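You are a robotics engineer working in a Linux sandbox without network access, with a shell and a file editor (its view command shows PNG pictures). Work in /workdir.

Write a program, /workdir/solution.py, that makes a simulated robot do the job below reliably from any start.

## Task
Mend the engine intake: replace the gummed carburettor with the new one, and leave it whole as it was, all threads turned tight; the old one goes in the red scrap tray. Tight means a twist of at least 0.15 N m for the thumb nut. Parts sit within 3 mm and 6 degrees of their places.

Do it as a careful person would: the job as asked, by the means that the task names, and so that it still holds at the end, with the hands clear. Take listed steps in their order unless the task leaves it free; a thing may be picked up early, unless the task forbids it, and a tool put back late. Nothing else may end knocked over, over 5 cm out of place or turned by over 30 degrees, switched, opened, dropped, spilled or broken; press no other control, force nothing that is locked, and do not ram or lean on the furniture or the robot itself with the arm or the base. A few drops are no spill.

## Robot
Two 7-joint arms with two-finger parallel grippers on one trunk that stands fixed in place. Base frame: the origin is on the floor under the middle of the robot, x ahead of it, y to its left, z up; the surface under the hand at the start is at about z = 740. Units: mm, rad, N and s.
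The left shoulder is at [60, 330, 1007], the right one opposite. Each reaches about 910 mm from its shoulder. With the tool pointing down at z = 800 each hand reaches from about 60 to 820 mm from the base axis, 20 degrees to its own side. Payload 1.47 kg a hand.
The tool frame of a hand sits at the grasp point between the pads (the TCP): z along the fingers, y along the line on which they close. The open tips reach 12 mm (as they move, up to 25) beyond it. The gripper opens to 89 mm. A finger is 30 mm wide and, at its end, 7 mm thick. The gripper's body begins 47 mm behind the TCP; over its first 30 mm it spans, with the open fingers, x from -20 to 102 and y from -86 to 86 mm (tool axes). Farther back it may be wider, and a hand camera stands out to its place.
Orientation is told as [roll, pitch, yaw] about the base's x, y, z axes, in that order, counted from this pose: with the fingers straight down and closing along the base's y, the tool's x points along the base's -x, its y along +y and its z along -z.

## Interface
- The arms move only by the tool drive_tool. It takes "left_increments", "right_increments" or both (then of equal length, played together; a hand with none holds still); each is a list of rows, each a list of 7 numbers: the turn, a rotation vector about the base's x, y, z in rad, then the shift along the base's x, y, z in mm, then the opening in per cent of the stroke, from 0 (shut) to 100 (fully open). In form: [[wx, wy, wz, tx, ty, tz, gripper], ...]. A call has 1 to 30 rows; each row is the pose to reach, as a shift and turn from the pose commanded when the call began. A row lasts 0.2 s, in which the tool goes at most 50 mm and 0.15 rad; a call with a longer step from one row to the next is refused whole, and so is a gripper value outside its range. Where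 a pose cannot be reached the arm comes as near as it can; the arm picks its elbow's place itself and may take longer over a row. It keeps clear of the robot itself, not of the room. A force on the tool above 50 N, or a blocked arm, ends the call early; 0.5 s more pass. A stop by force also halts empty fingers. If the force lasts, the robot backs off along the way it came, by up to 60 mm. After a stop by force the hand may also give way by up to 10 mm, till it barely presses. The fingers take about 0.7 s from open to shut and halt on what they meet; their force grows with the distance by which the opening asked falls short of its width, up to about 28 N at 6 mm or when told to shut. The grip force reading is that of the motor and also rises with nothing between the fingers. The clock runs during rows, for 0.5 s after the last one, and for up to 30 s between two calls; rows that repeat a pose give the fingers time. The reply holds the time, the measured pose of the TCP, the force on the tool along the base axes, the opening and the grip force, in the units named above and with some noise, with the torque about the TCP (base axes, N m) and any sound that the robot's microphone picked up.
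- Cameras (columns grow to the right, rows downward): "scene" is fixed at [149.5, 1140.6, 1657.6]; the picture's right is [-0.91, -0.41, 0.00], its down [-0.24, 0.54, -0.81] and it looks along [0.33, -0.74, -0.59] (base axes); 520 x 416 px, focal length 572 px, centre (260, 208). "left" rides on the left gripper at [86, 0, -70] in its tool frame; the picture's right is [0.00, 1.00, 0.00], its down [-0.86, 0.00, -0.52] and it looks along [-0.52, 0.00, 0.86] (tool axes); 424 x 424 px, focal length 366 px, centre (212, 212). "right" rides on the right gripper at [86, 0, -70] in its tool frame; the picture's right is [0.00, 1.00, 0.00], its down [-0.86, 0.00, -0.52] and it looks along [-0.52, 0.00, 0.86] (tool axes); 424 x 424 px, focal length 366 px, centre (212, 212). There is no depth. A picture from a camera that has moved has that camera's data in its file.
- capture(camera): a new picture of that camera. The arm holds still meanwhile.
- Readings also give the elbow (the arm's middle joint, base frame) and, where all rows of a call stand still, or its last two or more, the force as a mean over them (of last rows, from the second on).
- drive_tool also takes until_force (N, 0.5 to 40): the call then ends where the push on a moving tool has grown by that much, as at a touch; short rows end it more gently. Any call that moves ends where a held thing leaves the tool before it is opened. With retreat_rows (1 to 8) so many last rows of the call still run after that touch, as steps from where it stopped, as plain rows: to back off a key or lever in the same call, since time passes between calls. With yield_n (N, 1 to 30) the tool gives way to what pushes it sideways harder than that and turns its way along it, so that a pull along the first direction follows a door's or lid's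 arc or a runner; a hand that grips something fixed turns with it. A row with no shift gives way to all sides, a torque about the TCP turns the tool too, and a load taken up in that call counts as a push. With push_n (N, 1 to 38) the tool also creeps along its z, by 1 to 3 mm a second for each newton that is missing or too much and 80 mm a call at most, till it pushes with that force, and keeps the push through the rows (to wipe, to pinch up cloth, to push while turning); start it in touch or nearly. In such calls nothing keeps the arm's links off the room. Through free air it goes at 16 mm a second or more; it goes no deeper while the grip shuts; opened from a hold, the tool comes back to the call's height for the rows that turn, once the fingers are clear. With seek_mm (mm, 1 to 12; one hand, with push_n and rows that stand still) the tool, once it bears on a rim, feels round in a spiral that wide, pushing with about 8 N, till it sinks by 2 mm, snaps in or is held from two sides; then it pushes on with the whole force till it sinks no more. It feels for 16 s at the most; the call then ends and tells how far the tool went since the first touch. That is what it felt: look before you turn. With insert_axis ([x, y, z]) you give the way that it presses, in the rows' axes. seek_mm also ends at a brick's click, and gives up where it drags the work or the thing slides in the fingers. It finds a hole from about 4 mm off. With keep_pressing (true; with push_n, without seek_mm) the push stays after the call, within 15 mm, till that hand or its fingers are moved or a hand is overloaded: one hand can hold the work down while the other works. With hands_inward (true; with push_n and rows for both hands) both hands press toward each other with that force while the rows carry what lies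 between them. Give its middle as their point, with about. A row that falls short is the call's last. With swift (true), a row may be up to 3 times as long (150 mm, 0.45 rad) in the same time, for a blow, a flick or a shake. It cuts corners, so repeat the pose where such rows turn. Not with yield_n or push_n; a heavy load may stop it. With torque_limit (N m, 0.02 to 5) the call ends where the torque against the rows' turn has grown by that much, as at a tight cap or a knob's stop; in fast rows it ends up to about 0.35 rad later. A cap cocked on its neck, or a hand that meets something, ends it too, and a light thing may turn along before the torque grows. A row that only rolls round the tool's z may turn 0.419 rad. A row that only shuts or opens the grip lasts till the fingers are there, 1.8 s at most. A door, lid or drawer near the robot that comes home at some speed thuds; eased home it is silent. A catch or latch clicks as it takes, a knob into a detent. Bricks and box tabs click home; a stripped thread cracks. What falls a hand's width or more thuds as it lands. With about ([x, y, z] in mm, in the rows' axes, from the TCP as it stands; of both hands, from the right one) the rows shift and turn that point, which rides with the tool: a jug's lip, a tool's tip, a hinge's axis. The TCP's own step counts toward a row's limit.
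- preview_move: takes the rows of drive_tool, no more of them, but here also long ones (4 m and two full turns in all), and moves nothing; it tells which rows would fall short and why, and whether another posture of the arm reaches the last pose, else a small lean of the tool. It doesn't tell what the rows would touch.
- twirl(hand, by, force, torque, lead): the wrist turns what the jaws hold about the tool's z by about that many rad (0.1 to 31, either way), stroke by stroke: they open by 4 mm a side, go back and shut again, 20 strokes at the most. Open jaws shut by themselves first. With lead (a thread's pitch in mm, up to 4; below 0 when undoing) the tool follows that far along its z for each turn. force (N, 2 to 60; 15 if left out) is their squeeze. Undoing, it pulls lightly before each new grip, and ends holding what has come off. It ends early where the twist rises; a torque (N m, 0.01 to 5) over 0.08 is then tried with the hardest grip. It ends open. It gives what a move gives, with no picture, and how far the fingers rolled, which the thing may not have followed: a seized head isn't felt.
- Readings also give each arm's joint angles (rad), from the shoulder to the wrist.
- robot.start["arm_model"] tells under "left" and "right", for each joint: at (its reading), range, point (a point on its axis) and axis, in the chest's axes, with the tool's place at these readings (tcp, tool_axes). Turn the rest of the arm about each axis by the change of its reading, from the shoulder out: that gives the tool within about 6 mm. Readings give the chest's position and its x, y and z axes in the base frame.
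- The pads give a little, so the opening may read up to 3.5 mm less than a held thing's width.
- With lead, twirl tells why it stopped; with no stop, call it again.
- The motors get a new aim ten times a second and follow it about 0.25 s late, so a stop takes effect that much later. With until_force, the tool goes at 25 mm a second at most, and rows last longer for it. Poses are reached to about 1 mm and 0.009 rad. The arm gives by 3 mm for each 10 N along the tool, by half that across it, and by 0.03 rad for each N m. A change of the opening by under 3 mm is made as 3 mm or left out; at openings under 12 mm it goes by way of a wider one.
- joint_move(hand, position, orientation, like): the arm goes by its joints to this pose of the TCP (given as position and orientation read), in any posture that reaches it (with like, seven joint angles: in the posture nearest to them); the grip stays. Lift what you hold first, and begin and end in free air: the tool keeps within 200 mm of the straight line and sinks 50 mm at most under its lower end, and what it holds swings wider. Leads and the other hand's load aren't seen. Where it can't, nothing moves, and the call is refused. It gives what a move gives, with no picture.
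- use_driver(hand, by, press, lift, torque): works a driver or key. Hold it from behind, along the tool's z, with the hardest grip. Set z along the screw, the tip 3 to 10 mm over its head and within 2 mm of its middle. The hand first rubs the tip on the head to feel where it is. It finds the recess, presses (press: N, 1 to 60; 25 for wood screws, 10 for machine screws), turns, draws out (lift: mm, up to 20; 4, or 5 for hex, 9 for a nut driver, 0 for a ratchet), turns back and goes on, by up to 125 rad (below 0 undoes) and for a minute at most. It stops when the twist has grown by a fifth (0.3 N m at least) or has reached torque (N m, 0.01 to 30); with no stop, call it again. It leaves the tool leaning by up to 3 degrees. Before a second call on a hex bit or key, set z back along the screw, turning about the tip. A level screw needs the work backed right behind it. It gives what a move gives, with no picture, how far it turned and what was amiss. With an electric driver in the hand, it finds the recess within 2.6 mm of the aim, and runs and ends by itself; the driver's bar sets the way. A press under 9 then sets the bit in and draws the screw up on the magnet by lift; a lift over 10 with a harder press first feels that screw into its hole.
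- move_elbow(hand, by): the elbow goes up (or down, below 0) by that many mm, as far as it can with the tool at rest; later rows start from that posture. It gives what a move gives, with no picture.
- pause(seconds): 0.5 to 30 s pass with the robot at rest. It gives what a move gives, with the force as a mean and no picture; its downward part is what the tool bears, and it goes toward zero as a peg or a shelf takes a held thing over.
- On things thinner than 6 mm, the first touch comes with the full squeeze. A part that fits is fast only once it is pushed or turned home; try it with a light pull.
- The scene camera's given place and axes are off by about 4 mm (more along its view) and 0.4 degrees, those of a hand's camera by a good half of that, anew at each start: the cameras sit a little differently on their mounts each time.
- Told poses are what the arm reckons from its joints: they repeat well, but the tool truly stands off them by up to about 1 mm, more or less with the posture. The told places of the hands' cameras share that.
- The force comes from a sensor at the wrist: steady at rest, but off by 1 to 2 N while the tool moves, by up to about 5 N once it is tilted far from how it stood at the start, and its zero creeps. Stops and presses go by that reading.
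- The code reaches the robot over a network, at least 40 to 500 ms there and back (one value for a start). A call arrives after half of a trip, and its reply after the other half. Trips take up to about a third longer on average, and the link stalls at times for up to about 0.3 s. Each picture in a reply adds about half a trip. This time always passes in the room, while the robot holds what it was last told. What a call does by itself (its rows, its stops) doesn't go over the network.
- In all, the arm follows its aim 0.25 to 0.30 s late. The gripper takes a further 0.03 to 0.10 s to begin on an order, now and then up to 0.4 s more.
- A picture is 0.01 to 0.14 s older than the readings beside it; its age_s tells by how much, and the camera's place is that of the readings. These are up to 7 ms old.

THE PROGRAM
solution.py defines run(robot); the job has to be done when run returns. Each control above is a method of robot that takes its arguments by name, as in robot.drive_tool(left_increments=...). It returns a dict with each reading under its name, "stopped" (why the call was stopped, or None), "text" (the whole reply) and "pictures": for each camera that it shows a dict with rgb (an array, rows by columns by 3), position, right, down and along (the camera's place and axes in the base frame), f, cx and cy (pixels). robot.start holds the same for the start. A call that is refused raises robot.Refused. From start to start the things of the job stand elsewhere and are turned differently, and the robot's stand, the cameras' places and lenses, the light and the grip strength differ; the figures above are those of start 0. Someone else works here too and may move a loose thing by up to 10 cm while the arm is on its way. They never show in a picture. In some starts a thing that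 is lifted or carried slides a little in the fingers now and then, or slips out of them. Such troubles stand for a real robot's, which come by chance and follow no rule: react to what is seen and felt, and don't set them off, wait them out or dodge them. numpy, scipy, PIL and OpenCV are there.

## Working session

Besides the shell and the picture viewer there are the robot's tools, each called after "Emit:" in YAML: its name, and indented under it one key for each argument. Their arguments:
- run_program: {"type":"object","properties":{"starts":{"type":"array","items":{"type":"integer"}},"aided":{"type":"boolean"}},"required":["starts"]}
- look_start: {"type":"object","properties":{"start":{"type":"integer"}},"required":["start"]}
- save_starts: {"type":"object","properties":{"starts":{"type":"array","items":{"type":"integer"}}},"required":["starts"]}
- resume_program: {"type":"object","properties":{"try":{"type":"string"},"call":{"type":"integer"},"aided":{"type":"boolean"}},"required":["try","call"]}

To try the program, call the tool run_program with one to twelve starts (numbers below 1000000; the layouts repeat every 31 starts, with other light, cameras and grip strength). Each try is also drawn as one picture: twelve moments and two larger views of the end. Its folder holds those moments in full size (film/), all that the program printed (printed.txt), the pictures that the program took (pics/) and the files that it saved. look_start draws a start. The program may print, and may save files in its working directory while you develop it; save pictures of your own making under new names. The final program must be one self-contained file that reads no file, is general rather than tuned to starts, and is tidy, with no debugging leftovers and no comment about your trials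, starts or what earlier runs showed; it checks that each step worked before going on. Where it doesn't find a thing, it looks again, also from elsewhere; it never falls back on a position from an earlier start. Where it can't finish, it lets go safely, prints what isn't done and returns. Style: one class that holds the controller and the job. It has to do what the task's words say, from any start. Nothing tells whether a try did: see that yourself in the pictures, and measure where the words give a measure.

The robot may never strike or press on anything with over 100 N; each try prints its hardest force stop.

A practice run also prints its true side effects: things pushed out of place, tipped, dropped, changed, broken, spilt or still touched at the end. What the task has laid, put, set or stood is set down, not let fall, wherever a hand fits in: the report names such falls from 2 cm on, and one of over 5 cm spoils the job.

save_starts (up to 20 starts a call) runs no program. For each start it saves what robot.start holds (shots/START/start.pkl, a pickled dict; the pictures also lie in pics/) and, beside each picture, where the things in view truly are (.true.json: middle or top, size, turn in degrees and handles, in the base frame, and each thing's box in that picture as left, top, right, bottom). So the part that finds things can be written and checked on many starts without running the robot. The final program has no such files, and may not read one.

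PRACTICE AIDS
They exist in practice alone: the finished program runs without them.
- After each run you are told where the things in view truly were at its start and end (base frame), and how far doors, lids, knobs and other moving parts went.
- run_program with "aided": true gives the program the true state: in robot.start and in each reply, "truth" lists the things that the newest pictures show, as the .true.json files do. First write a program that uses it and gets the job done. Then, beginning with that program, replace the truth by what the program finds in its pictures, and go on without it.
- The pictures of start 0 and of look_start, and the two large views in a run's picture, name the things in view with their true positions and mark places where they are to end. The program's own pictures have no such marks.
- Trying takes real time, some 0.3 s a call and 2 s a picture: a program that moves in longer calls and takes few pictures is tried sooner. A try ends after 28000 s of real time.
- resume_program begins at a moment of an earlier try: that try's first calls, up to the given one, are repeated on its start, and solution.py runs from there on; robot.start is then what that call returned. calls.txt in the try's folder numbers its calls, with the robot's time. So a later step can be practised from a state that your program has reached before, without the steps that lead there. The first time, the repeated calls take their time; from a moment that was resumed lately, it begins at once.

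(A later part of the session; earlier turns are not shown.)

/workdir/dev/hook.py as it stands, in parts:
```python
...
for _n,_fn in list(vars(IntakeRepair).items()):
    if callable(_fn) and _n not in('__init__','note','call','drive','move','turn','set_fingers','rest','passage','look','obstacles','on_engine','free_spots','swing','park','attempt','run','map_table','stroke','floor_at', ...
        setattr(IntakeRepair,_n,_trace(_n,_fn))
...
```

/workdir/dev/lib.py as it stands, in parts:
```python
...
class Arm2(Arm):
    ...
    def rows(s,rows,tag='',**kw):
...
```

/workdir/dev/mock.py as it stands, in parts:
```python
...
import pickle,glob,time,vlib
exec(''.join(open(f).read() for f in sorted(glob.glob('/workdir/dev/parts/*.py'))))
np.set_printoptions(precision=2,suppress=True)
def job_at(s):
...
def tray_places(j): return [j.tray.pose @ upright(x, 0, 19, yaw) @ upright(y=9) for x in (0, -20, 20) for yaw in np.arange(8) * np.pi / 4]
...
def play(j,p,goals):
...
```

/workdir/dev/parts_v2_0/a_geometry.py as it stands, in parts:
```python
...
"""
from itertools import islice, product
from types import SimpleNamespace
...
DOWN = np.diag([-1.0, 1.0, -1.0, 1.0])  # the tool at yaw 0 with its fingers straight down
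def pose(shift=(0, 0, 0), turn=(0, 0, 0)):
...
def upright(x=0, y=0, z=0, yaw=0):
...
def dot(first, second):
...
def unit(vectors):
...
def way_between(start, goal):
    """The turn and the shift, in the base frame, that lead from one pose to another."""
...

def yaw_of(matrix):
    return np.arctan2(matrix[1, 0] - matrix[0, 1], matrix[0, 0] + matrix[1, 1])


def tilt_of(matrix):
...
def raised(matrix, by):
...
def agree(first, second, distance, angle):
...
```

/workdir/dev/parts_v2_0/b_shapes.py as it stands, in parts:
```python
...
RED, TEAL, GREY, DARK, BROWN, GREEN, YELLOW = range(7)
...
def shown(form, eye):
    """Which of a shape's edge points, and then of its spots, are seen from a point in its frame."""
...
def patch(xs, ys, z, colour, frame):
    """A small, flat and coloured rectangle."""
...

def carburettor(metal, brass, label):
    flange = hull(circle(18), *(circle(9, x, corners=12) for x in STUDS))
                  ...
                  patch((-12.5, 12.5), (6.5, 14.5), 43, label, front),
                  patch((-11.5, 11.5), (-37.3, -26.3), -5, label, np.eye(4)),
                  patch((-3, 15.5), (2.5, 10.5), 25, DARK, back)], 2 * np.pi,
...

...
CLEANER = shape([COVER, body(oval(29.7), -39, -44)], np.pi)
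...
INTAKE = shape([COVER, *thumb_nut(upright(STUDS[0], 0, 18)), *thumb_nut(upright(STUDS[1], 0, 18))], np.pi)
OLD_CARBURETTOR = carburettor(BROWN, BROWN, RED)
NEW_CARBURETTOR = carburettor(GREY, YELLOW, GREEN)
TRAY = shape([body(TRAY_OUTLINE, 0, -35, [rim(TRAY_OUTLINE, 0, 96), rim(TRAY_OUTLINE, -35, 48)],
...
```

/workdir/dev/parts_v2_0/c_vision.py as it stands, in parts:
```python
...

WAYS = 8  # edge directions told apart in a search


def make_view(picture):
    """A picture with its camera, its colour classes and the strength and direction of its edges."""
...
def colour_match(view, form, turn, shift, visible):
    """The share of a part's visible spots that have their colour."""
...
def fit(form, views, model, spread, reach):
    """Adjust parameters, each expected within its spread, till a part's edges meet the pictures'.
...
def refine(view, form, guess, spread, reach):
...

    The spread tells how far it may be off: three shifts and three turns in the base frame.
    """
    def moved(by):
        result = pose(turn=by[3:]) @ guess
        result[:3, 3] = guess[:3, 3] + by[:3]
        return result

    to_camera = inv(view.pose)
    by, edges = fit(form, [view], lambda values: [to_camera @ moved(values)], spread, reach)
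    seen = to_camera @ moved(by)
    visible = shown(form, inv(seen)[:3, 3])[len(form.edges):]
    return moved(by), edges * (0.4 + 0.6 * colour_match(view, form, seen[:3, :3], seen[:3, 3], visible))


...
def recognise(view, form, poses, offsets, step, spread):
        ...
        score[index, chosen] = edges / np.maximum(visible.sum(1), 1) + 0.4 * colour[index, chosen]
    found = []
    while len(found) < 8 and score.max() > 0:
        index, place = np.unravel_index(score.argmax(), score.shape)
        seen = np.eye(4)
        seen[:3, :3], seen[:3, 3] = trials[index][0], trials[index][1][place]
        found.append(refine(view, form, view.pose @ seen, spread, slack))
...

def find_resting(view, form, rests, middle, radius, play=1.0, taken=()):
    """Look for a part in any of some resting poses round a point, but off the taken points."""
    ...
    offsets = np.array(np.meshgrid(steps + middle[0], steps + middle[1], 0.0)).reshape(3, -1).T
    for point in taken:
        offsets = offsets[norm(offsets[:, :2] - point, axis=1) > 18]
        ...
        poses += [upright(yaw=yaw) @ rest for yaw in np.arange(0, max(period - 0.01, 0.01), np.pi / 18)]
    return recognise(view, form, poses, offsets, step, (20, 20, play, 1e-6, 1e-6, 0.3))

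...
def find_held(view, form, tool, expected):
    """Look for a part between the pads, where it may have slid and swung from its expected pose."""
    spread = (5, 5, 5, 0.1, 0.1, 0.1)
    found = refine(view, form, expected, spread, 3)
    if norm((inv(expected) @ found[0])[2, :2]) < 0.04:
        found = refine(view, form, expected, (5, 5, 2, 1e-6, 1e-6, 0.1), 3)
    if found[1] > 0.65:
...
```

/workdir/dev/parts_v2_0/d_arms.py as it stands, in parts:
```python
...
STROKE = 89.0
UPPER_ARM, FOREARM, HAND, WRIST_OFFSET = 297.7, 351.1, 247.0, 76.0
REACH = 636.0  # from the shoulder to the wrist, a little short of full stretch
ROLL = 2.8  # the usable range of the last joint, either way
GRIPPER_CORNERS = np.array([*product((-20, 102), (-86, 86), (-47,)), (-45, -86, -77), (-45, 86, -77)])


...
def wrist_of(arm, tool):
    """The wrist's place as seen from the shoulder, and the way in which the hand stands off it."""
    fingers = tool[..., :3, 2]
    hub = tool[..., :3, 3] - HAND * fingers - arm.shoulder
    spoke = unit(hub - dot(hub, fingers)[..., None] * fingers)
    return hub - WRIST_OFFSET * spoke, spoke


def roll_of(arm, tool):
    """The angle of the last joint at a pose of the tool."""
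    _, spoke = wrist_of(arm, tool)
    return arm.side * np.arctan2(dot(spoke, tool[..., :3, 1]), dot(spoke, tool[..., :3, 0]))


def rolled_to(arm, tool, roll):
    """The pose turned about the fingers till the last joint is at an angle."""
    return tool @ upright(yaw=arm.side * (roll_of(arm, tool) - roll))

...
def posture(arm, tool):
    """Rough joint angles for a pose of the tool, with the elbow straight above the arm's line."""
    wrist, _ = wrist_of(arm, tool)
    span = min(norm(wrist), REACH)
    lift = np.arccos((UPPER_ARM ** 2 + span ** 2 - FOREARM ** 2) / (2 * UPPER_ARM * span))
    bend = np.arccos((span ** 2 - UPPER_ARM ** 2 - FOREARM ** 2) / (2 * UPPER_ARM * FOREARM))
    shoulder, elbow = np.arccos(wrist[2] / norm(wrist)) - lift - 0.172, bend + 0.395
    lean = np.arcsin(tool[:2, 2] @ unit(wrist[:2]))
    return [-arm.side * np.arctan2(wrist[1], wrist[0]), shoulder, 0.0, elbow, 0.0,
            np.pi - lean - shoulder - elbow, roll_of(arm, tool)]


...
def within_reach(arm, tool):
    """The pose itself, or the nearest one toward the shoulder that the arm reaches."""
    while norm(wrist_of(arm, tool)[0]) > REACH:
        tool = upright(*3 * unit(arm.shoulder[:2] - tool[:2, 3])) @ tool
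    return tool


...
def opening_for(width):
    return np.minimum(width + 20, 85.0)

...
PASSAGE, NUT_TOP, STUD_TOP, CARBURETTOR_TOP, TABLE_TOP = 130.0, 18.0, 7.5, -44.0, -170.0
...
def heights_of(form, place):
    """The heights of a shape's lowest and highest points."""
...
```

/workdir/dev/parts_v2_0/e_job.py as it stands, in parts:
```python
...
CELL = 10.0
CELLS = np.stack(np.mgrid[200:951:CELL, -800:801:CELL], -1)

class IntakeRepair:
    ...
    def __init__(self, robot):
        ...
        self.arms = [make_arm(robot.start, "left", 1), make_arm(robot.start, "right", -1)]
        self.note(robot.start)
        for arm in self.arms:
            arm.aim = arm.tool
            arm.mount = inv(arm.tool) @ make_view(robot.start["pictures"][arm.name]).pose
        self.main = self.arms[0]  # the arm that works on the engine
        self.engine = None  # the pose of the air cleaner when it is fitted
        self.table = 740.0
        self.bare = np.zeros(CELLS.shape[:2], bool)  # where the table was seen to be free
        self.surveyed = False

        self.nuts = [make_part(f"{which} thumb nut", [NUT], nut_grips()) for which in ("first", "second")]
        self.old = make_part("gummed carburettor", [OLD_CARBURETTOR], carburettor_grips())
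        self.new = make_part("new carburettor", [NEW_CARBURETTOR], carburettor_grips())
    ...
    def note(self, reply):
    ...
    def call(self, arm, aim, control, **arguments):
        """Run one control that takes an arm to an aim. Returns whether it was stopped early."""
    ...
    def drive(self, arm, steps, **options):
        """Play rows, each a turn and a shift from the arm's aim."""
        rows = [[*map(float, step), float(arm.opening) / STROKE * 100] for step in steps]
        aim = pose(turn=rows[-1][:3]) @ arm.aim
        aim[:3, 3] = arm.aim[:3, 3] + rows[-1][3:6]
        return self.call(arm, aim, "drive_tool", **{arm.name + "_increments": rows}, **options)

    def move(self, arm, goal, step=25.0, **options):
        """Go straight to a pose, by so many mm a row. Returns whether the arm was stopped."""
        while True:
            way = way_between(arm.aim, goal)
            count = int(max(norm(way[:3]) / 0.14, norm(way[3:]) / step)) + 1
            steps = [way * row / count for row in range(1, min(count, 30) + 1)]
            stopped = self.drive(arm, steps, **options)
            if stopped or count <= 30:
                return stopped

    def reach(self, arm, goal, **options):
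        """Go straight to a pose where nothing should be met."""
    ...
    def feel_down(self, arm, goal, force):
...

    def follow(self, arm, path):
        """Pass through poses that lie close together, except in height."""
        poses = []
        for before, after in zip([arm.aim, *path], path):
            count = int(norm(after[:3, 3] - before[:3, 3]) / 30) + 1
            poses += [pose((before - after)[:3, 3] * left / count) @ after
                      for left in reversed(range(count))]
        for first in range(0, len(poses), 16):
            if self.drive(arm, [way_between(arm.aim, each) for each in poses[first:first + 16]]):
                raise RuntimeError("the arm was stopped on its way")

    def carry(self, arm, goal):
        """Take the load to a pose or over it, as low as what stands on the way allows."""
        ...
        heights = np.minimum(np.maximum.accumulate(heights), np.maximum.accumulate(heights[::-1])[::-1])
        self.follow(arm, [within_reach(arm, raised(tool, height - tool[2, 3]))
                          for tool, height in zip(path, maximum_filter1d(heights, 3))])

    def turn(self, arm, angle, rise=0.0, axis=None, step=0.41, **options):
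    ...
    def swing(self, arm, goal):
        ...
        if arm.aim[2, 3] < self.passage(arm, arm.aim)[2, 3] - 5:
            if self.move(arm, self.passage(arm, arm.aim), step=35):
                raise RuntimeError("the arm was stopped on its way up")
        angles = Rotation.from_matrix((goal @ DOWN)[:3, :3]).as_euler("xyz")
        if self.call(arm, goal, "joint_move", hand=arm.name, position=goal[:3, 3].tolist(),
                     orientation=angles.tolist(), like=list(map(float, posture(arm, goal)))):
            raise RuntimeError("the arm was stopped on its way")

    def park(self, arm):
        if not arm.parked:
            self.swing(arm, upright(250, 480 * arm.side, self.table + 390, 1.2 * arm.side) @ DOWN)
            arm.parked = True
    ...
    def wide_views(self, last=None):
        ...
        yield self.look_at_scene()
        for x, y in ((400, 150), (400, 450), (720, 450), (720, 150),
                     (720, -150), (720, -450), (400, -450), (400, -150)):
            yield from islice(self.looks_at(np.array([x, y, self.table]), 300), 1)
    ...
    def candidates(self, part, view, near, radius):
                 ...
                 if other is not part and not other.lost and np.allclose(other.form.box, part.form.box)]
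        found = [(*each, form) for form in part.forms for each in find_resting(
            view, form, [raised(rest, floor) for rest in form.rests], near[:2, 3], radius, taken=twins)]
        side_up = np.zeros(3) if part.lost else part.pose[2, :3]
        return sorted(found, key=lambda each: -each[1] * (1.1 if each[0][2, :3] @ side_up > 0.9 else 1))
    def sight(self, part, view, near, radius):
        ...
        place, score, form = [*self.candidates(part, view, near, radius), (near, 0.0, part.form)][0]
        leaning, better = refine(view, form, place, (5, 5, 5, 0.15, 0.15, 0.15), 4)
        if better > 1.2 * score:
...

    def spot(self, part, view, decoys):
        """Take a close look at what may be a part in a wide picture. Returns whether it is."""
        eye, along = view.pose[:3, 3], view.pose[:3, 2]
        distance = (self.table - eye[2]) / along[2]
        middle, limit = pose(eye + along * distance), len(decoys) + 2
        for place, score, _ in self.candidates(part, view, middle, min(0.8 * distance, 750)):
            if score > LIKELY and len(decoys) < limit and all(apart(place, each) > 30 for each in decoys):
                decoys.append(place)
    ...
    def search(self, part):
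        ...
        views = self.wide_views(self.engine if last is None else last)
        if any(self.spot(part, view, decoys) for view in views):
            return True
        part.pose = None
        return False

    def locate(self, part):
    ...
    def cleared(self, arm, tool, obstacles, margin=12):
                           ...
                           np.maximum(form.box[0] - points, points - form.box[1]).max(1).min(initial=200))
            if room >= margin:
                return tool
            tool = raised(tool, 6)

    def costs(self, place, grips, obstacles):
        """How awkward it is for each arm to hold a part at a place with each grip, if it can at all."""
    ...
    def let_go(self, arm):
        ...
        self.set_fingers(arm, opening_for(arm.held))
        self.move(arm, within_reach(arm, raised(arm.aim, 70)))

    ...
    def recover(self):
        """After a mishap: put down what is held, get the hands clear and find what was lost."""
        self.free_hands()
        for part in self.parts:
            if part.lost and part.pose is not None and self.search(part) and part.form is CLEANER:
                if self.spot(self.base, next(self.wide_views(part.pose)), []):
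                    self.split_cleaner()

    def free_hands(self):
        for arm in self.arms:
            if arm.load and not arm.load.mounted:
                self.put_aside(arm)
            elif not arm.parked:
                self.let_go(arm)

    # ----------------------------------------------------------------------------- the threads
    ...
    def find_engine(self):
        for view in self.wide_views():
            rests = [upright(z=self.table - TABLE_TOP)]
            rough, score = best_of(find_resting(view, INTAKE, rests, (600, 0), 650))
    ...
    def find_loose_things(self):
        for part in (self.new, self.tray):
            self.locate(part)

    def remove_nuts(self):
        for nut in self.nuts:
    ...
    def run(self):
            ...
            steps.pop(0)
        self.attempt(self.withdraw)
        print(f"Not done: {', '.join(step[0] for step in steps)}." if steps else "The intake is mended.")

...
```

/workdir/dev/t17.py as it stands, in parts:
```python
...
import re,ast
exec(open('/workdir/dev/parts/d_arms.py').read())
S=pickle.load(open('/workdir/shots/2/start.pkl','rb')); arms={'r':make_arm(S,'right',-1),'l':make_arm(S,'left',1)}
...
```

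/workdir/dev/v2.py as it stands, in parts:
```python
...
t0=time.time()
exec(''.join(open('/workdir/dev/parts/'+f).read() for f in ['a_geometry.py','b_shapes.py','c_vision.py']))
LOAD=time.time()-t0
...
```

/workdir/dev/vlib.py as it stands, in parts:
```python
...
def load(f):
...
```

```bash
cd /workdir; python3 - <<'EOF'
import re
def sub(f,a,b,n=1):
    p='dev/parts/'+f; s=open(p).read(); assert s.count(a)>=1,(f,a); assert n==0 or s.count(a)==n,(f,a,s.count(a)); open(p,'w').write(s.replace(a,b))
# geometry
sub('a_geometry.py','from itertools import islice, product','from contextlib import suppress\nfrom itertools import chain, islice, product')
sub('a_geometry.py','''def yaw_of(matrix):''','''def moved(start, way):
    goal = pose(turn=way[:3]) @ start
    goal[:3, 3] = start[:3, 3] + way[3:]
    return goal


def steps_between(start, goal, length, angle):
    """Evenly spaced poses that lead from one pose to another in steps of at most that size."""
    way = way_between(start, goal)
    count = int(max(norm(way[:3]) / angle, norm(way[3:]) / length)) + 1
    return [moved(start, way * row / count) for row in range(1, count + 1)]


def yaw_of(matrix):''')
# shapes
sub('b_shapes.py','def carburettor(metal, brass, label):','def carburettor(metal, brass, label, label_end):')
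sub('b_shapes.py','patch((-11.5, 11.5), (-37.3, -26.3), -5, label, np.eye(4))','patch((-label_end, label_end), (-37.3, -26.3), -5, label, np.eye(4))')
sub('b_shapes.py','carburettor(BROWN, BROWN, RED)','carburettor(BROWN, BROWN, RED, 15.8)')
sub('b_shapes.py','carburettor(GREY, YELLOW, GREEN)','carburettor(GREY, YELLOW, GREEN, 11.5)')
# vision
sub('c_vision.py','WAYS = 8  # edge directions told apart in a search\n','WAYS = 8  # edge directions told apart in a search\nNEAR, FAR, WIDE = 180, 1000, 800  # the bounds of the area in which things are looked for\n')
sub('c_vision.py','''    The spread tells how far it may be off: three shifts and three turns in the base frame.
    """
    def moved(by):
        result = pose(turn=by[3:]) @ guess
        result[:3, 3] = guess[:3, 3] + by[:3]
        return result

    to_camera = inv(view.pose)
    by, edges = fit(form, [view], lambda values: [to_camera @ moved(values)], spread, reach)
    seen = to_camera @ moved(by)
    visible = shown(form, inv(seen)[:3, 3])[len(form.edges):]
    return moved(by), edges * (0.4 + 0.6 * colour_match(view, form, seen[:3, :3], seen[:3, 3], visible))
''','''    The spread tells how far it may be off: three turns and three shifts in the base frame.
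    """
    to_camera = inv(view.pose)
    way, edges = fit(form, [view], lambda values: [to_camera @ moved(guess, values)], spread, reach)
    seen = to_camera @ moved(guess, way)
    visible = shown(form, inv(seen)[:3, 3])[len(form.edges):]
    colours = colour_match(view, form, seen[:3, :3], seen[:3, 3], visible)
    return moved(guess, way), edges * (0.4 + 0.6 * colours)
''')
sub('c_vision.py','(20, 20, play, 1e-6, 1e-6, 0.3)','(1e-6, 1e-6, 0.3, 20, 20, play)')
sub('c_vision.py','spread = (5, 5, 5, 0.1, 0.1, 0.1)','spread = (0.1, 0.1, 0.1, 5, 5, 5)')
sub('c_vision.py','(5, 5, 2, 1e-6, 1e-6, 0.1)','(1e-6, 1e-6, 0.1, 5, 5, 2)')
sub('c_vision.py','''    for point in taken:''','''    offsets = offsets[(offsets[:, 0] > NEAR) & (offsets[:, 0] < FAR) & (abs(offsets[:, 1]) < WIDE)]
    for point in taken:''')
sub('e_job.py','(5, 5, 5, 0.15, 0.15, 0.15)','(0.15, 0.15, 0.15, 5, 5, 5)')
sub('e_job.py','(5, 5, 5, 0.1, 0.1, 0.1)','(0.1, 0.1, 0.1, 5, 5, 5)')
# arms
sub('d_arms.py','''ROLL = 2.8  # the usable range of the last joint, either way
''','''ROLL = 2.8  # the usable range of the last joint, either way
PARKING = np.array([280.0, 350.0])  # where the left hand waits; the right one waits opposite
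''')
sub('d_arms.py','''    """The wrist's place as seen from the shoulder, and the way in which the hand stands off it."""
    fingers = tool[..., :3, 2]
    hub = tool[..., :3, 3] - HAND * fingers - arm.shoulder
    spoke = unit(hub - dot(hub, fingers)[..., None] * fingers)
    return hub - WRIST_OFFSET * spoke, spoke
''','''    """The wrist's place as seen from the shoulder, and the way in which the hand stands off it.

    That is the way of the forearm, taken across the fingers; its length tells how bent the wrist is.
    """
    fingers = tool[..., :3, 2]
    hub = tool[..., :3, 3] - HAND * fingers - arm.shoulder
    spoke = hub * (1, 1, 0)
    for _ in range(3):
        wrist = hub - WRIST_OFFSET * unit(spoke)
        span = np.clip(norm(wrist, axis=-1, keepdims=True), 100, REACH)
        drop = np.arccos((FOREARM ** 2 + span ** 2 - UPPER_ARM ** 2) / (2 * FOREARM * span)) + 0.223
        slope = np.maximum(np.arccos(-unit(wrist)[..., 2:]) - drop, 0.25)
        forearm = np.concatenate([unit(hub[..., :2]) * np.sin(slope), -np.cos(slope)], -1)
        spoke = forearm - dot(forearm, fingers)[..., None] * fingers
    return hub - WRIST_OFFSET * unit(spoke), spoke
''')
sub('d_arms.py','''    wrist, _ = wrist_of(arm, tool)
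    span, lean = norm(wrist, axis=-1), tilt_of(tool @ DOWN)
    roll = abs(roll_of(arm, tool)) + 0.3 * lean
    along_arm = abs(dot(tool[..., :2, 2], unit(wrist[..., :2])))
    cost = (0.05 * roll + 2 * np.maximum(roll - 2.3, 0) + np.maximum(span - 600, 0) / 40
            + 2 * lean * (1 + lean) + 10 * np.maximum(along_arm - 0.5, 0))
    cramped = norm(wrist[..., :2], axis=-1) < 150
    return np.where((span > REACH) | cramped | (roll > ROLL + 0.05), np.inf, cost)
''','''    wrist, spoke = wrist_of(arm, tool)
    span, lean = norm(wrist, axis=-1), tilt_of(tool @ DOWN)
    roll, bend = abs(roll_of(arm, tool)) + 0.3 * lean, dot(spoke, unit(wrist * (1, 1, 0)))
    cost = (0.05 * roll + 2 * np.maximum(roll - 2.3, 0) + 2 * lean * (1 + lean)
            + np.maximum(abs(span - 475) - 125, 0) * np.where(span > 475, 1, lean) / 40
            + 5 * np.maximum(0.4 - bend, 0))
    cramped = (norm(wrist[..., :2], axis=-1) < 150) | (bend < 0.1)
    in_the_way = norm(tool[..., :2, 3] - PARKING * (1, -arm.side), axis=-1) < 230
    return np.where((span > REACH) | cramped | in_the_way | (roll > ROLL + 0.05), np.inf, cost)
''')
sub('d_arms.py','''    while norm(wrist_of(arm, tool)[0]) > REACH:
        tool = upright(*3 * unit(arm.shoulder[:2] - tool[:2, 3])) @ tool
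    return tool
''','''    for _ in range(150):
        if norm(wrist_of(arm, tool)[0]) <= REACH:
            break
        tool = upright(*3 * unit(arm.shoulder[:2] - tool[:2, 3])) @ tool
    return tool
''')
# job
sub('e_job.py','CELLS = np.stack(np.mgrid[200:951:CELL, -800:801:CELL], -1)','CELLS = np.stack(np.mgrid[NEAR:FAR:CELL, -WIDE:WIDE + 1:CELL], -1)')
sub('e_job.py','''        self.note(robot.start)
        for arm in self.arms:
            arm.aim = arm.tool
            arm.mount = inv(arm.tool) @ make_view(robot.start["pictures"][arm.name]).pose
''','''        self.note(robot.start)
        self.first_views = [make_view(robot.start["pictures"][name]) for name in ("scene", "left", "right")]
        for arm, view in zip(self.arms, self.first_views[1:]):
            arm.aim, arm.mount = arm.tool, inv(arm.tool) @ view.pose
''')
sub('e_job.py','''        self.surveyed = False

''','''        for view in self.first_views:
            self.map_table(view)
        self.surveyed = False
        self.bumps = 0

''')
sub('e_job.py','''        aim = pose(turn=rows[-1][:3]) @ arm.aim
        aim[:3, 3] = arm.aim[:3, 3] + rows[-1][3:6]
        return self.call(arm, aim, "drive_tool", **{arm.name + "_increments": rows}, **options)
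''','''        options[arm.name + "_increments"] = rows
        return self.call(arm, moved(arm.aim, rows[-1][:6]), "drive_tool", **options)

    def follow(self, arm, poses, **options):
        """Pass through poses, one a row. Returns whether the arm was stopped."""
        for first in range(0, len(poses), 20):
            if self.drive(arm, [way_between(arm.aim, each) for each in poses[first:first + 20]], **options):
                return True
        return False
''')
sub('e_job.py','''        while True:
            way = way_between(arm.aim, goal)
            count = int(max(norm(way[:3]) / 0.14, norm(way[3:]) / step)) + 1
            steps = [way * row / count for row in range(1, min(count, 30) + 1)]
            stopped = self.drive(arm, steps, **options)
            if stopped or count <= 30:
                return stopped
''','''        return self.follow(arm, steps_between(arm.aim, goal, step, 0.14), **options)

    def check_way(self, stopped):
        """Count a stop where the way should have been free."""
        if stopped:
            self.bumps += 1
            raise RuntimeError("the arm was stopped on its way")
''')
sub('e_job.py','''    def follow(self, arm, path):
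        """Pass through poses that lie close together, except in height."""
        poses = []
        for before, after in zip([arm.aim, *path], path):
            count = int(norm(after[:3, 3] - before[:3, 3]) / 30) + 1
            poses += [pose((before - after)[:3, 3] * left / count) @ after
                      for left in reversed(range(count))]
        for first in range(0, len(poses), 16):
            if self.drive(arm, [way_between(arm.aim, each) for each in poses[first:first + 16]]):
                raise RuntimeError("the arm was stopped on its way")

''','')
sub('e_job.py','''        self.follow(arm, [within_reach(arm, raised(tool, height - tool[2, 3]))
                          for tool, height in zip(path, maximum_filter1d(heights, 3))])
''','''        path = [within_reach(arm, raised(tool, height - tool[2, 3]))
                for tool, height in zip(path, maximum_filter1d(heights, 3))]
        self.check_way(self.follow(arm, [step for ends in zip([arm.aim, *path], path)
                                         for step in steps_between(*ends, 30, 0.115)]))
        if not agree(arm.tool, path[-1], 8, 0.1):
            arm.aim = arm.tool
            self.swing(arm, self.passage(arm, path[-1]))
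            self.reach(arm, path[-1])
''')
sub('e_job.py','''            if self.move(arm, self.passage(arm, arm.aim), step=35):
                raise RuntimeError("the arm was stopped on its way up")
        angles = Rotation.from_matrix((goal @ DOWN)[:3, :3]).as_euler("xyz")
        if self.call(arm, goal, "joint_move", hand=arm.name, position=goal[:3, 3].tolist(),
                     orientation=angles.tolist(), like=list(map(float, posture(arm, goal)))):
            raise RuntimeError("the arm was stopped on its way")
''','''            self.check_way(self.move(arm, self.passage(arm, arm.aim), step=35))
        angles = Rotation.from_matrix((goal @ DOWN)[:3, :3]).as_euler("xyz")
        self.check_way(self.call(arm, goal, "joint_move", hand=arm.name, position=goal[:3, 3].tolist(),
                                 orientation=angles.tolist(), like=list(map(float, posture(arm, goal)))))
''')
sub('e_job.py','''            self.swing(arm, upright(250, 480 * arm.side, self.table + 390, 1.2 * arm.side) @ DOWN)''','''            self.swing(arm, upright(*PARKING * (1, arm.side), self.table + 400, 1.5 * arm.side) @ DOWN)''')
sub('e_job.py','''        for x, y in ((400, 150), (400, 450), (720, 450), (720, 150),
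                     (720, -150), (720, -450), (400, -450), (400, -150)):''','''        for x, y in ((420, 110), (420, 340), (720, 400), (720, 130),
                     (720, -130), (720, -400), (420, -340), (420, -110)):''')
sub('e_job.py','''        found = [(*each, form) for form in part.forms for each in find_resting(
            view, form, [raised(rest, floor) for rest in form.rests], near[:2, 3], radius, taken=twins)]
''','''        found = []
        for form in part.forms:
            rests = [raised(rest, floor) for rest in form.rests[:1 if part.pose is None else None]]
            found += [(*each, form) for each in find_resting(view, form, rests, near[:2, 3], radius, twins)]
''')
sub('c_vision.py','def find_resting(view, form, rests, middle, radius, play=1.0, taken=()):','def find_resting(view, form, rests, middle, radius, taken=(), play=1.0):')
sub('e_job.py','''    def spot(self, part, view, decoys):
        """Take a close look at what may be a part in a wide picture. Returns whether it is."""
        eye, along = view.pose[:3, 3], view.pose[:3, 2]
        distance = (self.table - eye[2]) / along[2]
        middle, limit = pose(eye + along * distance), len(decoys) + 2
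        for place, score, _ in self.candidates(part, view, middle, min(0.8 * distance, 750)):
''','''    def spot(self, part, views, decoys):
        """Take a close look at what may be a part in some wide pictures. Returns whether it is."""
        found, limit = [], len(decoys) + len(views) + 1
        for view in views:
            eye, along = view.pose[:3, 3], view.pose[:3, 2]
            distance = (self.table - eye[2]) / along[2]
            found += self.candidates(part, view, pose(eye + along * distance), min(0.8 * distance, 750))
        for place, score, _ in sorted(found, key=lambda each: -each[1]):
''')
sub('e_job.py','''        if any(self.spot(part, view, decoys) for view in views):
            return True
        part.pose = None
        return False
''','''        return any(self.spot(part, [view], decoys) for view in views)
''')
sub('e_job.py','''        while True:
            room = min(clearance''','''        for _ in range(60):
            room = min(clearance''')
sub('e_job.py','''            if room >= margin:
                return tool
            tool = raised(tool, 6)
''','''            if room >= margin:
                break
            tool = raised(tool, 6)
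        return tool
''')
sub('e_job.py','''        self.move(arm, within_reach(arm, raised(arm.aim, 70)))''','''        rise = min((self.passage(arm, arm.aim) - arm.aim)[2, 3], 70)
        self.move(arm, within_reach(arm, raised(arm.aim, rise)))''')
sub('e_job.py','''        self.free_hands()
        for part in self.parts:
            if part.lost and part.pose is not None and self.search(part) and part.form is CLEANER:
                if self.spot(self.base, next(self.wide_views(part.pose)), []):
                    self.split_cleaner()

    def free_hands(self):
        for arm in self.arms:
            if arm.load and not arm.load.mounted:
                self.put_aside(arm)
            elif not arm.parked:
                self.let_go(arm)
''','''        for arm in self.arms:
            if arm.load and not arm.load.mounted:
                self.put_aside(arm)
            elif not arm.parked:
                self.let_go(arm)
        for part in self.parts:
            if part.lost and part.pose is not None:
                self.locate(part)
                if part.form is CLEANER and self.spot(self.base, [next(self.wide_views(part.pose))], []):
                    self.split_cleaner()
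''')
sub('e_job.py','''        for view in self.wide_views():
            rests = [upright(z=self.table - TABLE_TOP)]''','''        for view in chain(self.first_views, self.wide_views()):
            rests = [upright(z=self.table - TABLE_TOP)]''')
sub('e_job.py','''        for part in (self.new, self.tray):
            self.locate(part)
''','''        for part in (self.new, self.tray):
            if part.lost and not self.spot(part, self.first_views, []):
                self.locate(part)
''')
sub('e_job.py','''        self.free_hands()
        for arm in self.arms:
            self.park(arm)

    def attempt(self, step, *arguments):
        """Do a step, recovering from mishaps. Returns whether it was done."""
        for mishaps in range(10):
''','''        """Put down what is still held, if need be right where it is, and take the hands away."""
        for arm in self.arms:
            with suppress(RuntimeError):
                if arm.load and not arm.load.mounted:
                    self.put_aside(arm)
            with suppress(RuntimeError):
                if arm.load and not arm.load.mounted:
                    height = heights_of(arm.load.form, arm.tool @ inv(arm.grip))[0] - self.table
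                    self.feel_down(arm, raised(arm.aim, -height), 3)
            with suppress(RuntimeError):
                if not arm.parked:
                    self.let_go(arm)
                    self.park(arm)

    def attempt(self, step, *arguments):
        """Do a step, recovering from mishaps. Returns whether it was done."""
        for mishaps in range(10):
            if self.bumps > 2:
                break
''')
sub('e_job.py','        self.attempt(self.withdraw)\n','        self.withdraw()\n')
sub('d_arms.py','np.minimum(width + 20, 85.0)','np.minimum(width + 20, STROKE)')
EOF
sed -i "s/'reach','go_to','locate')/'reach','go_to','locate','check_way')/" dev/hook.py
python3 dev/build.py dev/hook.py; cat dev/mock.py; cat dev/t8.py
```

```text
1549 lines
import sys; sys.path.insert(0,'/workdir/dev')
import pickle,glob,time,vlib
exec(''.join(open(f).read() for f in sorted(glob.glob('/workdir/dev/parts/*.py'))))
np.set_printoptions(precision=2,suppress=True)
def job_at(s):
    S=pickle.load(open(f'/workdir/shots/{s}/start.pkl','rb')); j=IntakeRepair(SimpleNamespace(start=S)); t=vlib.start_truth(s)
    j.note_engine(vlib.tpose(t['air cleaner cover'],910)); j.main=min(j.arms,key=lambda a:norm(j.engine[:3,3]-a.shoulder))
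    j.new.pose=vlib.tpose(t['new carburettor'])@pose((0,9,25)); j.tray.pose=vlib.tpose(t['red scrap tray'],775); j.new.lost=j.tray.lost=False
    j.new.seat=j.old.seat; j.map_table(make_view(S['pictures']['scene']))
    return j
def tray_places(j): return [j.tray.pose @ upright(x, 0, 19, yaw) @ upright(y=9) for x in (0, -20, 20) for yaw in np.arange(8) * np.pi / 4]
def rest_no(form,T): return int(np.argmax([r[2,:3]@T[2,:3] for r in form.rests]))
def play(j,p,goals):
    o=''
    for k in range(7):
        try: a,g,goal=j.plan(p,goals)
        except RuntimeError: p.lost=False; return o+' FAIL'
        T0,T1=p.pose@g['pose'],goal@g['pose']; sg=lambda T:np.degrees(tilt_of(T@DOWN))*np.sign(T[2,0]+1e-3)
        o+=' [%s w%.0f e%.1f %.0f>%.0f r%d'%(a.name[0],g['width'],g['effort'],sg(T0),sg(T1),rest_no(p.form,goal))
        p.pose=goal; p.mounted=False
        if not goals or any(goal is x for x in goals): return o+(' %d,%d]'%tuple(goal[:2,3]) if not goals else ']')
        o+=' %d,%d]'%tuple(goal[:2,3])
    return o+' LOOP'
from mock import *
for s in range(int(sys.argv[1]),31,2):
    j=job_at(s); t0=time.time(); o='%2d %s'%(s,j.main.name[0])
    j.bare[3:]=True; j.surveyed=True
    for p in (j.new,j.tray): j.bare|=(norm(CELLS-p.pose[:2,3],axis=2)<130)&(CELLS[...,0]>230)
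    for n in j.nuts: o+=play(j,n,[])
    o+=play(j,j.cleaner,[])
    j.old.pose=j.old.seat; j.old.mounted=True; j.old.lost=False
    o+=' OLD'+play(j,j.old,tray_places(j))+' NEW'+play(j,j.new,[j.new.seat])+' CL'+play(j,j.cleaner,[j.engine])
    for n in j.nuts: o+=play(j,n,[raised(n.seat,6)])
    print(o.replace(' e0.0 0>0 r0','').replace(' w25','').replace(' w60',''),'%.1fs'%(time.time()-t0))
```

```bash
cd /workdir/dev; cat > t8.py <<'EOF'
from mock import *
for s in range(int(sys.argv[1]),31,2):
    j=job_at(s); t0=time.time(); o='%2d %s'%(s,j.main.name[0]); j.surveyed=True
    for p in (j.new,j.tray): j.bare|=(norm(CELLS-p.pose[:2,3],axis=2)<100)&(CELLS[...,0]>230)
    for n in j.nuts: o+=play(j,n,[])
    o+=play(j,j.cleaner,[])
    j.old.pose=j.old.seat; j.old.mounted=True; j.old.lost=False
    o+=' OLD'+play(j,j.old,tray_places(j))+' NEW'+play(j,j.new,[j.new.seat])+' CL'+play(j,j.cleaner,[j.engine])
    for n in j.nuts: o+=play(j,n,[raised(n.seat,6)])
    print(o.replace(' e0.0 0>0 r0','').replace(' w25','').replace(' w60',''),'%.1fs'%(time.time()-t0),flush=True)
EOF
(timeout 500 python3 t8.py 0 > /tmp/a0 & timeout 500 python3 t8.py 1 > /tmp/a1; wait); cat /tmp/a0 /tmp/a1 | sort -n
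```

```text
 0 l [l 430,80] [l 440,210] [l 540,-50] OLD [l w72] NEW [l w72] CL [l] [l] [l] 13.4s
 1 r [r 480,-270] [r 620,-410] [r 490,-140] OLD [r w72 590,-10] [l w72] NEW [r w72 e0.0 10>10 r0 590,-10] [r w72] CL [r] [r] [r] 20.3s
 2 r [r 460,50] [r 570,-330] [r 440,-290] OLD [r w72 420,160] [l w72 e0.0 10>10 r0] NEW [r w72] CL [r] [r] [r] 17.0s
 3 l [l 500,190] [l 560,80] [l 430,90] OLD [l w72] NEW [l w68 e4.0 40>40 r0 420,-80] [l w72] CL [l] [l] [l] 25.9s
 4 r [r 480,-170] [r 620,-310] [r 490,-40] OLD [r w72 470,130] [l w72] NEW [r w72 e0.0 20>20 r0 500,-290] [r w72] CL [r] [r] [r] 28.8s
 5 r [r 480,-170] [r 490,-40] [r 630,-340] OLD [r w72 490,90] [l w72] NEW [l w72 520,80] [r w72] CL [r] [r] [r] 20.4s
 6 r [r 480,-170] [r 590,-300] [r 460,-290] OLD [r w72] NEW [r w72] CL [r] [r] [r] 11.3s
 7 r [r 480,-170] [r 490,-40] [r 670,-330] OLD [r w72] NEW [l w72 e0.0 20>20 r0 510,-290] [r w72] CL [r] [r] [r] 15.9s
 8 l [l 380,30] [l 520,270] [l 390,160] OLD [l w72] NEW [l w72] CL [l] [l] [l] 10.2s
 9 r [r 380,-70] [r 390,60] [r 440,-190] OLD [r w72 450,150] [l w72] NEW [l w72 450,150] [r w72] CL [r] [r] [r] 28.7s
10 r [r 430,-220] [r 440,-90] [r 540,-360] OLD [r w72] NEW [r w72 e0.0 10>10 r0 380,20] [r w72] CL [r] [r] [r] 16.8s
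11 r [r 480,-270] [r 490,-140] [r 670,-430] OLD [r w72 580,-20] [l w72] NEW [l w72 e0.0 20>20 r0 580,-20] [r w72] CL [r] [r] [r] 19.9s
12 r [r 490,60] [r 570,-330] [r 460,-310] OLD [r w72 390,-40] [l w72] NEW [r w72] CL [r] [r] [r] 18.4s
13 r [r 480,-170] [r 670,-330] [r 530,-290] OLD [r w72] NEW [r w72 e0.0 10>10 r0 510,-80] [r w72] CL [r] [r] [r] 15.9s
14 r [r 380,-170] [r 390,-40] [r 500,80] OLD [r w72 330,60] [l w72] NEW [r w72] CL [r] [r] [r] 26.9s
15 r [r 540,-230] [r 660,-230] [r 340,120] OLD [r w72 480,-160] [l w72] NEW [r w72] CL [r] [r] [r] 21.7s
16 r [r 490,-200] [r 610,-320] [r 480,30] OLD [r w72 480,-330] [r w72 e0.0 10>10 r0] NEW [r w72] CL [r] [r] [r] 15.2s
17 r [r 380,-70] [r 550,-220] [r 370,60] OLD [r w72 430,-190] [r w72 e2.0 40>40 r0] NEW [r w72] CL [r] [r] [r] 15.5s
18 r [r 380,30] [r 570,-230] [r 460,-290] OLD [r w72 420,-140] [l w72] NEW [r w72] CL [r] [r] [r] 19.9s
19 l [l 380,30] [l 390,160] [l 490,-100] OLD [l w72] NEW [l w72] CL [l] [l] [l] 13.4s
20 l [l 380,30] [l 390,160] [l 480,-120] OLD [l w72] NEW [l w72] CL [l] [l] [l] 11.6s
21 l [l 430,80] [l 540,-50] [l 560,390] OLD [l w72] NEW [l w72] CL [l] [l] [l] 12.7s
22 l [l 380,130] [l 390,260] [l 430,10] OLD [l w72] NEW [l w72] CL [l] [l] [l] 10.9s
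23 r [r 520,-310] [r 390,-200] [r 400,-330] OLD [r w72] NEW [r w72] CL [r] [r] [r] 7.9s
24 r [r 430,-120] [r 440,10] [r 540,-250] OLD [r w72 470,130] [l w72] NEW [l w72 470,130] [r w72] CL [r] [r] [r] 18.0s
25 l [l 430,80] [l 440,210] [l 530,300] OLD [l w72] NEW [l w72 e0.0 10>10 r0 530,-70] [l w72] CL [l] [l] [l] 10.4s
26 l [l 490,-100] [l 560,280] [l 390,-30] OLD [l w72] NEW [l w72] CL [l] [l] [l] 8.6s
27 r [r 380,-70] [r 390,60] [r 540,-230] OLD [r w72 460,140] [l w72] NEW [r w72] CL [r] [r] [r] 13.4s
28 r [r 540,-250] [r 430,-30] [r 620,-340] OLD [r w72 440,-160] [l w72] NEW [r w72] CL [r] [r] [r] 12.8s
29 r [r 480,-170] [r 490,-40] [r 590,-300] OLD [r w72 520,80] [l w72] NEW [l w72 e0.0 30>30 r0 520,80] [r w72] CL [r] [r] [r] 16.5s
30 r [r 430,-120] [r 440,10] [r 560,-260] OLD [r w72 470,130] [l w72] NEW [r w72] CL [r] [r] [r] 16.3s
```

Emit:
run_program:
  starts: [3,2,8,1]
  aided: true

```text
start 3: the program ran to its end; ended at 562 s after 308 calls; force stops 0; side effects: none; picture: runs/022_start3/film.png
truly, at the start (base frame, mm): heat insulator middle [680.0, 270.0, 809.0], turned 90.0 degrees; new carburettor middle [872.0, 111.0, 765.0], turned 167.0 degrees; filter base middle [680.0, 270.0, 874.0], turned 90.0 degrees; air cleaner cover middle [680.0, 270.0, 891.0], turned 90.0 degrees; thumb nut middle [680.0, 243.0, 919.0], turned 90.0 degrees; thumb nut middle [680.0, 297.0, 919.0], turned 90.0 degrees; gummed carburettor middle [689.0, 270.0, 841.0], turned 90.0 degrees; red scrap tray top [607.0, -106.0, 744.0], turned 99.0 degrees; scrap tray middle [607.0, -106.0, 757.0], turned 99.0 degrees; leaflet middle [424.0, 550.0, 873.0], turned 92.0 degrees
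truly, at the end (base frame, mm): heat insulator middle [680.0, 270.0, 809.0], turned 90.0 degrees; new carburettor middle [872.0, 111.0, 765.0], turned 167.0 degrees; filter base middle [450.0, 81.0, 748.0], turned 150.0 degrees; air cleaner cover middle [450.0, 80.0, 765.0], turned 150.0 degrees; thumb nut middle [501.0, 191.0, 749.0], turned 125.0 degrees; thumb nut middle [581.0, 80.0, 749.0], turned 124.0 degrees; gummed carburettor middle [605.0, -104.0, 769.0], turned 99.0 degrees; red scrap tray top [607.0, -106.0, 744.0], turned 99.0 degrees; leaflet middle [424.0, 550.0, 873.0], turned 92.0 degrees
Trouble: the hand didn't get where it was sent.
Trouble: the hand didn't get where it was sent.
Trouble: the hand didn't get where it was sent.
Trouble: the hand didn't get where it was sent.
Trouble: the hand didn't get where it was sent.
Trouble: the hand didn't get where it was sent.
Trouble: the hand didn't get where it was sent.
Trouble: the hand didn't get where it was sent.
Trouble: the hand didn't get where it was sent.
Trouble: the hand didn't get where it was sent.
Not done: fitting the new carburettor, fitting the air cleaner, tightening the first thumb nut, tightening the second thumb nut, the last look.
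t=562 engine (679.7 269.9 909.5 y90.0 t0.0)

start 2: the program ran to its end; ended at 762 s after 431 calls; force stops 0; side effects: none; picture: runs/022_start2/film.png
truly, at the start (base frame, mm): heat insulator middle [570.0, -120.0, 809.0], turned -90.0 degrees; new carburettor middle [446.0, -95.0, 765.0], turned 172.0 degrees; filter base middle [570.0, -120.0, 874.0], turned -90.0 degrees; air cleaner cover middle [570.0, -120.0, 891.0], turned -90.0 degrees; thumb nut middle [570.0, -93.0, 919.0], turned -90.0 degrees; thumb nut middle [570.0, -147.0, 919.0], turned -90.0 degrees; gummed carburettor middle [561.0, -120.0, 841.0], turned -90.0 degrees; red scrap tray top [687.0, 135.0, 744.0], turned -88.0 degrees
truly, at the end (base frame, mm): heat insulator middle [570.0, -120.0, 809.0], turned -90.0 degrees; new carburettor middle [562.0, -120.0, 841.0], turned -90.0 degrees; filter base middle [570.0, -121.0, 874.0], turned -90.0 degrees; air cleaner cover middle [570.0, -120.0, 891.0], turned -90.0 degrees; thumb nut middle [570.0, -93.0, 919.0], turned 172.0 degrees; thumb nut middle [570.0, -147.0, 919.0], turned 163.0 degrees; gummed carburettor middle [696.0, 138.0, 769.0], turned 92.0 degrees; red scrap tray top [687.0, 135.0, 744.0], turned -88.0 degrees
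The intake is mended.
t=762 engine (569.9 -120.6 909.4 y90.0 t0.0)

start 8: the program ran to its end; ended at 771 s after 417 calls; force stops 0; side effects: none; picture: runs/022_start8/film.png
truly, at the start (base frame, mm): heat insulator middle [570.0, 80.0, 809.0], turned -90.0 degrees; new carburettor middle [675.0, 215.0, 765.0], turned 92.0 degrees; filter base middle [570.0, 80.0, 874.0], turned -90.0 degrees; air cleaner cover middle [570.0, 80.0, 891.0], turned -90.0 degrees; thumb nut middle [570.0, 107.0, 919.0], turned -90.0 degrees; thumb nut middle [570.0, 53.0, 919.0], turned -90.0 degrees; gummed carburettor middle [561.0, 80.0, 841.0], turned -90.0 degrees; red scrap tray top [439.0, 452.0, 744.0], turned -107.0 degrees; scrap tray middle [439.0, 452.0, 757.0], turned -107.0 degrees
truly, at the end (base frame, mm): heat insulator middle [570.0, 80.0, 809.0], turned -90.0 degrees; new carburettor middle [562.0, 80.0, 841.0], turned -90.0 degrees; filter base middle [570.0, 80.0, 874.0], turned -90.0 degrees; air cleaner cover middle [571.0, 80.0, 890.0], turned -90.0 degrees; thumb nut middle [570.0, 107.0, 919.0], turned -16.0 degrees; thumb nut middle [570.0, 53.0, 919.0], turned -115.0 degrees; gummed carburettor middle [438.0, 454.0, 769.0], turned -107.0 degrees; red scrap tray top [439.0, 452.0, 744.0], turned -107.0 degrees; scrap tray middle [439.0, 452.0, 757.0], turned -107.0 degrees
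The intake is mended.
t=771 engine (570.2 80.1 910.0 y90.3 t0.0)

start 1: the program ran to its end; ended at 1187 s after 570 calls; force stops 0; side effects: none; picture: runs/022_start1/film.png
truly, at the start (base frame, mm): heat insulator middle [670.0, -220.0, 809.0], turned -90.0 degrees; new carburettor middle [745.0, -101.0, 765.0], turned -60.0 degrees; filter base middle [670.0, -220.0, 874.0], turned -90.0 degrees; air cleaner cover middle [670.0, -220.0, 891.0], turned -90.0 degrees; thumb nut middle [670.0, -193.0, 919.0], turned -90.0 degrees; thumb nut middle [670.0, -247.0, 919.0], turned -90.0 degrees; gummed carburettor middle [661.0, -220.0, 841.0], turned -90.0 degrees; red scrap tray top [642.0, 172.0, 744.0], turned -95.0 degrees
truly, at the end (base frame, mm): heat insulator middle [670.0, -220.0, 809.0], turned -90.0 degrees; new carburettor middle [662.0, -220.0, 841.0], turned -90.0 degrees; filter base middle [670.0, -220.0, 874.0], turned -90.0 degrees; air cleaner cover middle [670.0, -220.0, 891.0], turned -90.0 degrees; thumb nut middle [670.0, -193.0, 919.0], turned 171.0 degrees; thumb nut middle [670.0, -247.0, 919.0], turned -12.0 degrees; gummed carburettor middle [641.0, 154.0, 769.0], turned -50.0 degrees; red scrap tray top [642.0, 172.0, 744.0], turned -95.0 degrees
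Trouble: the new carburettor slipped out of the fingers.
Trouble: the second thumb nut slipped out of the fingers.
The intake is mended.
t=1187 engine (669.5 -218.9 910.6 y90.0 t0.0)
```

```bash
cd /workdir; tail -3 /tmp/watch.log; awk '/> fit_new/{f=1} f' runs/022_start3/log.txt | cut -c1-330 | head -60
```

```text
 372.4 #215 > fit_new
 372.4 #215  > mount new carburettor
 372.4 #215   > fetch new carburettor [(679.7 269.9 865.5 y90.0 t0.0)]
 372.4 #215    > take new carburettor [(679.7 269.9 865.5 y90.0 t0.0)]
 372.4 #215     > plan new carburettor [(679.7 269.9 865.5 y90.0 t0.0)]
 372.4 #215     < plan [left,grip(3.2 -9.0 -21.2 y0.0 t40.0) w68 e4.0,(420.0 -90.0 789.5 y60.0 t0.0)] 4.7s
 380.1 #216     . drive r 4  [618.8, -62.7, 1038.9] [-0.002, 0.0, -1.897] F [-0.4, -0.3, -0.5] T 0.01 w 88.8 q 0.042 -0.787 
 382.4 #217     . joint r 0  [279.7, -350.0, 1139.2] [0.0, 0.004, -1.498] F [-0.2, -0.5, -0.2] T 0.0 w 88.8 q -0.021 -1.714 
 385.1 #218     . joint l 0  [859.1, 113.4, 1039.3] [-0.001, 0.695, 2.913] F [0.6, 0.0, -0.8] T 0.0 w 88.8 q -0.026 0.052 
 387.7 #219     . drive l 9  [867.5, 111.6, 838.5] [-0.002, 0.697, 2.911] F [0.7, 0.2, -0.6] T -0.01 w 88.8 q -0.03 0.068 
 388.8 #220     . pause l 0  [867.7, 111.5, 839.0] [-0.002, 0.698, 2.911] F [0.4, 0.2, -0.6] T 0.0 w 88.8 q -0.03 0.068 
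 388.8 #221     capture left 17
 388.8 #221     > sight new carburettor view (868.8 101.8 789.5 y167.0 t0.0) 25
 388.8 #221      ~ cand new carburettor (869.2 101.9 789.7 y167.0 t0.0)0.72/0 (869.2 101.8 739.6 y153.4 t180.0)0.52/0 (869.2 101.8 789.5 y-13.1 t0.0)0.39/0 (869.1 101.8 739.4 y180.0 t180.0)0.21/0 0.3s
 388.8 #221     < sight True (869.2 101.9 789.5 y167.0 t0.0) 
 388.8 #221     > grasp left new carburettor (868.1 111.4 768.4 y167.0 t140.0)
 390.1 #222      . drive l 1  [867.7, 111.5, 839.0] [-0.002, 0.698, 2.911] F [0.6, 0.1, -0.6] T 0.0 w 88.8 q -0.03 0.068 
 392.8 #223      . drive l 3 {'until_force': 5} [867.9, 105.6, 797.0] [0.007, 0.704, 2.906] F [1.2, 2.0, -0.4] T -0.14 w 88.8 q -0.019 0.061 ['the left forearm leant on something, up to 17 N', 'stopped in row 3 (left hand): the arm was blocked; the commanded pose is now the measured one']
 392.8 #223      !! grasp the hand didn't get where it was sent
 392.8 #223     > distrust new carburettor grip(3.2 -9.0 -21.2 y0.0 t40.0) w68 e4.0
 392.8 #223     !! take the hand didn't get where it was sent
 392.8 #223    !! fetch the hand didn't get where it was sent
 392.8 #223   !! mount the hand didn't get where it was sent
 392.8 #223  !! fit_new the hand didn't get where it was sent
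 392.8 #223 > recover
 392.8 #223  > let_go left
 393.6 #224   . drive l 1  [869.4, 105.7, 798.4] [0.005, 0.705, 2.906] F [0.6, 0.3, -0.5] T -0.01 w 88.8 q -0.021 0.063 ['the left forearm leant on something, up to 7 N']
 395.5 #225   . drive l 3  [869.1, 106.4, 867.3] [0.005, 0.705, 2.906] F [0.8, 0.4, -0.7] T -0.03 w 88.8 q -0.019 0.059 ['the left forearm leant on something, up to 7 N']
 395.5 #225 > fit_new
 395.5 #225  > mount new carburettor
 395.5 #225   > fetch new carburettor [(679.7 269.9 865.5 y90.0 t0.0)]
 395.5 #225    > take new carburettor [(679.7 269.9 865.5 y90.0 t0.0)]
 395.5 #225     > plan new carburettor [(679.7 269.9 865.5 y90.0 t0.0)]
 395.5 #225     < plan [left,grip(3.2 -9.0 -21.2 y0.0 t40.0) w68 e5.0,(420.0 -90.0 789.5 y60.0 t0.0)] 4.5s
 402.4 #226     . drive l 5  [860.7, 108.5, 1040.1] [0.003, 0.705, 2.906] F [0.8, 0.4, -0.7] T -0.03 w 88.8 q -0.01 0.049 
 403.2 #227     . joint l 0  [859.6, 113.3, 1038.9] [0.0, 0.698, 2.913] F [0.7, 0.0, -0.5] T 0.0 w 88.8 q -0.016 0.054 
 406.6 #228     . drive l 9  [868.1, 111.5, 838.6] [0.0, 0.698, 2.913] F [0.9, 0.2, -0.7] T -0.01 w 88.8 q -0.023 0.072 
 407.6 #229     . pause l 0  [868.0, 111.5, 838.5] [0.0, 0.698, 2.913] F [0.8, 0.2, -0.5] T -0.02 w 88.8 q -0.023 0.072 
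 407.6 #230     capture left 18
 407.6 #230     > sight new carburettor view (869.2 101.9 789.5 y167.0 t0.0) 25
 407.6 #230      ~ cand new carburettor (869.1 102.0 789.7 y167.0 t0.0)0.73/0 (869.1 101.9 739.6 y-90.0 t180.0)0.51/0 (869.1 101.9 739.6 y-14.0 t180.0)0.47/0 (869.0 101.9 789.5 y-13.1 t0.0)0.38/0 0.4s
 407.6 #230     < sight True (869.1 102.0 789.5 y167.0 t0.0) 
 407.6 #230     > grasp left new carburettor (868.0 111.5 768.4 y167.0 t140.0)
 408.9 #231      . drive l 1  [868.0, 111.5, 838.5] [0.0, 0.698, 2.913] F [0.8, 0.2, -0.5] T -0.01 w 88.8 q -0.023 0.072 
 411.8 #232      . drive l 3 {'until_force': 5} [867.2, 104.2, 793.8] [0.009, 0.702, 2.908] F [0.6, -1.1, -0.5] T 0.07 w 88.8 q -0.014 0.068 ['the left forearm leant on something, up to 27 N', 'stopped in row 3 (left hand): the arm was blocked; the commanded pose is now the measured one']
 411.8 #232      !! grasp the hand didn't get where it was sent
 411.8 #232     > distrust new carburettor grip(3.2 -9.0 -21.2 y0.0 t40.0) w68 e5.0
 411.8 #232     !! take the hand didn't get where it was sent
 411.8 #232    !! fetch the hand didn't get where it was sent
 411.8 #232   !! mount the hand didn't get where it was sent
 411.8 #232  !! fit_new the hand didn't get where it was sent
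 411.8 #232 > recover
 411.8 #232  > let_go left
 412.6 #233   . drive l 1  [867.7, 104.6, 795.0] [0.007, 0.703, 2.908] F [0.9, 0.1, -0.5] T -0.01 w 88.8 q -0.016 0.07 ['the left forearm leant on something, up to 8 N']
 414.5 #234   . drive l 3  [868.3, 104.1, 864.0] [0.007, 0.703, 2.908] F [0.8, 0.3, -0.6] T -0.03 w 88.8 q -0.014 0.066 ['the left forearm leant on something, up to 7 N']
 414.5 #234 > fit_new
 414.5 #234  > mount new carburettor
 414.5 #234   > fetch new carburettor [(679.7 269.9 865.5 y90.0 t0.0)]
 414.5 #234    > take new carburettor [(679.7 269.9 865.5 y90.0 t0.0)]
 414.5 #234     > plan new carburettor [(679.7 269.9 865.5 y90.0 t0.0)]tail: cannot open '/tmp/watch.log' for reading: No such file or directory
```

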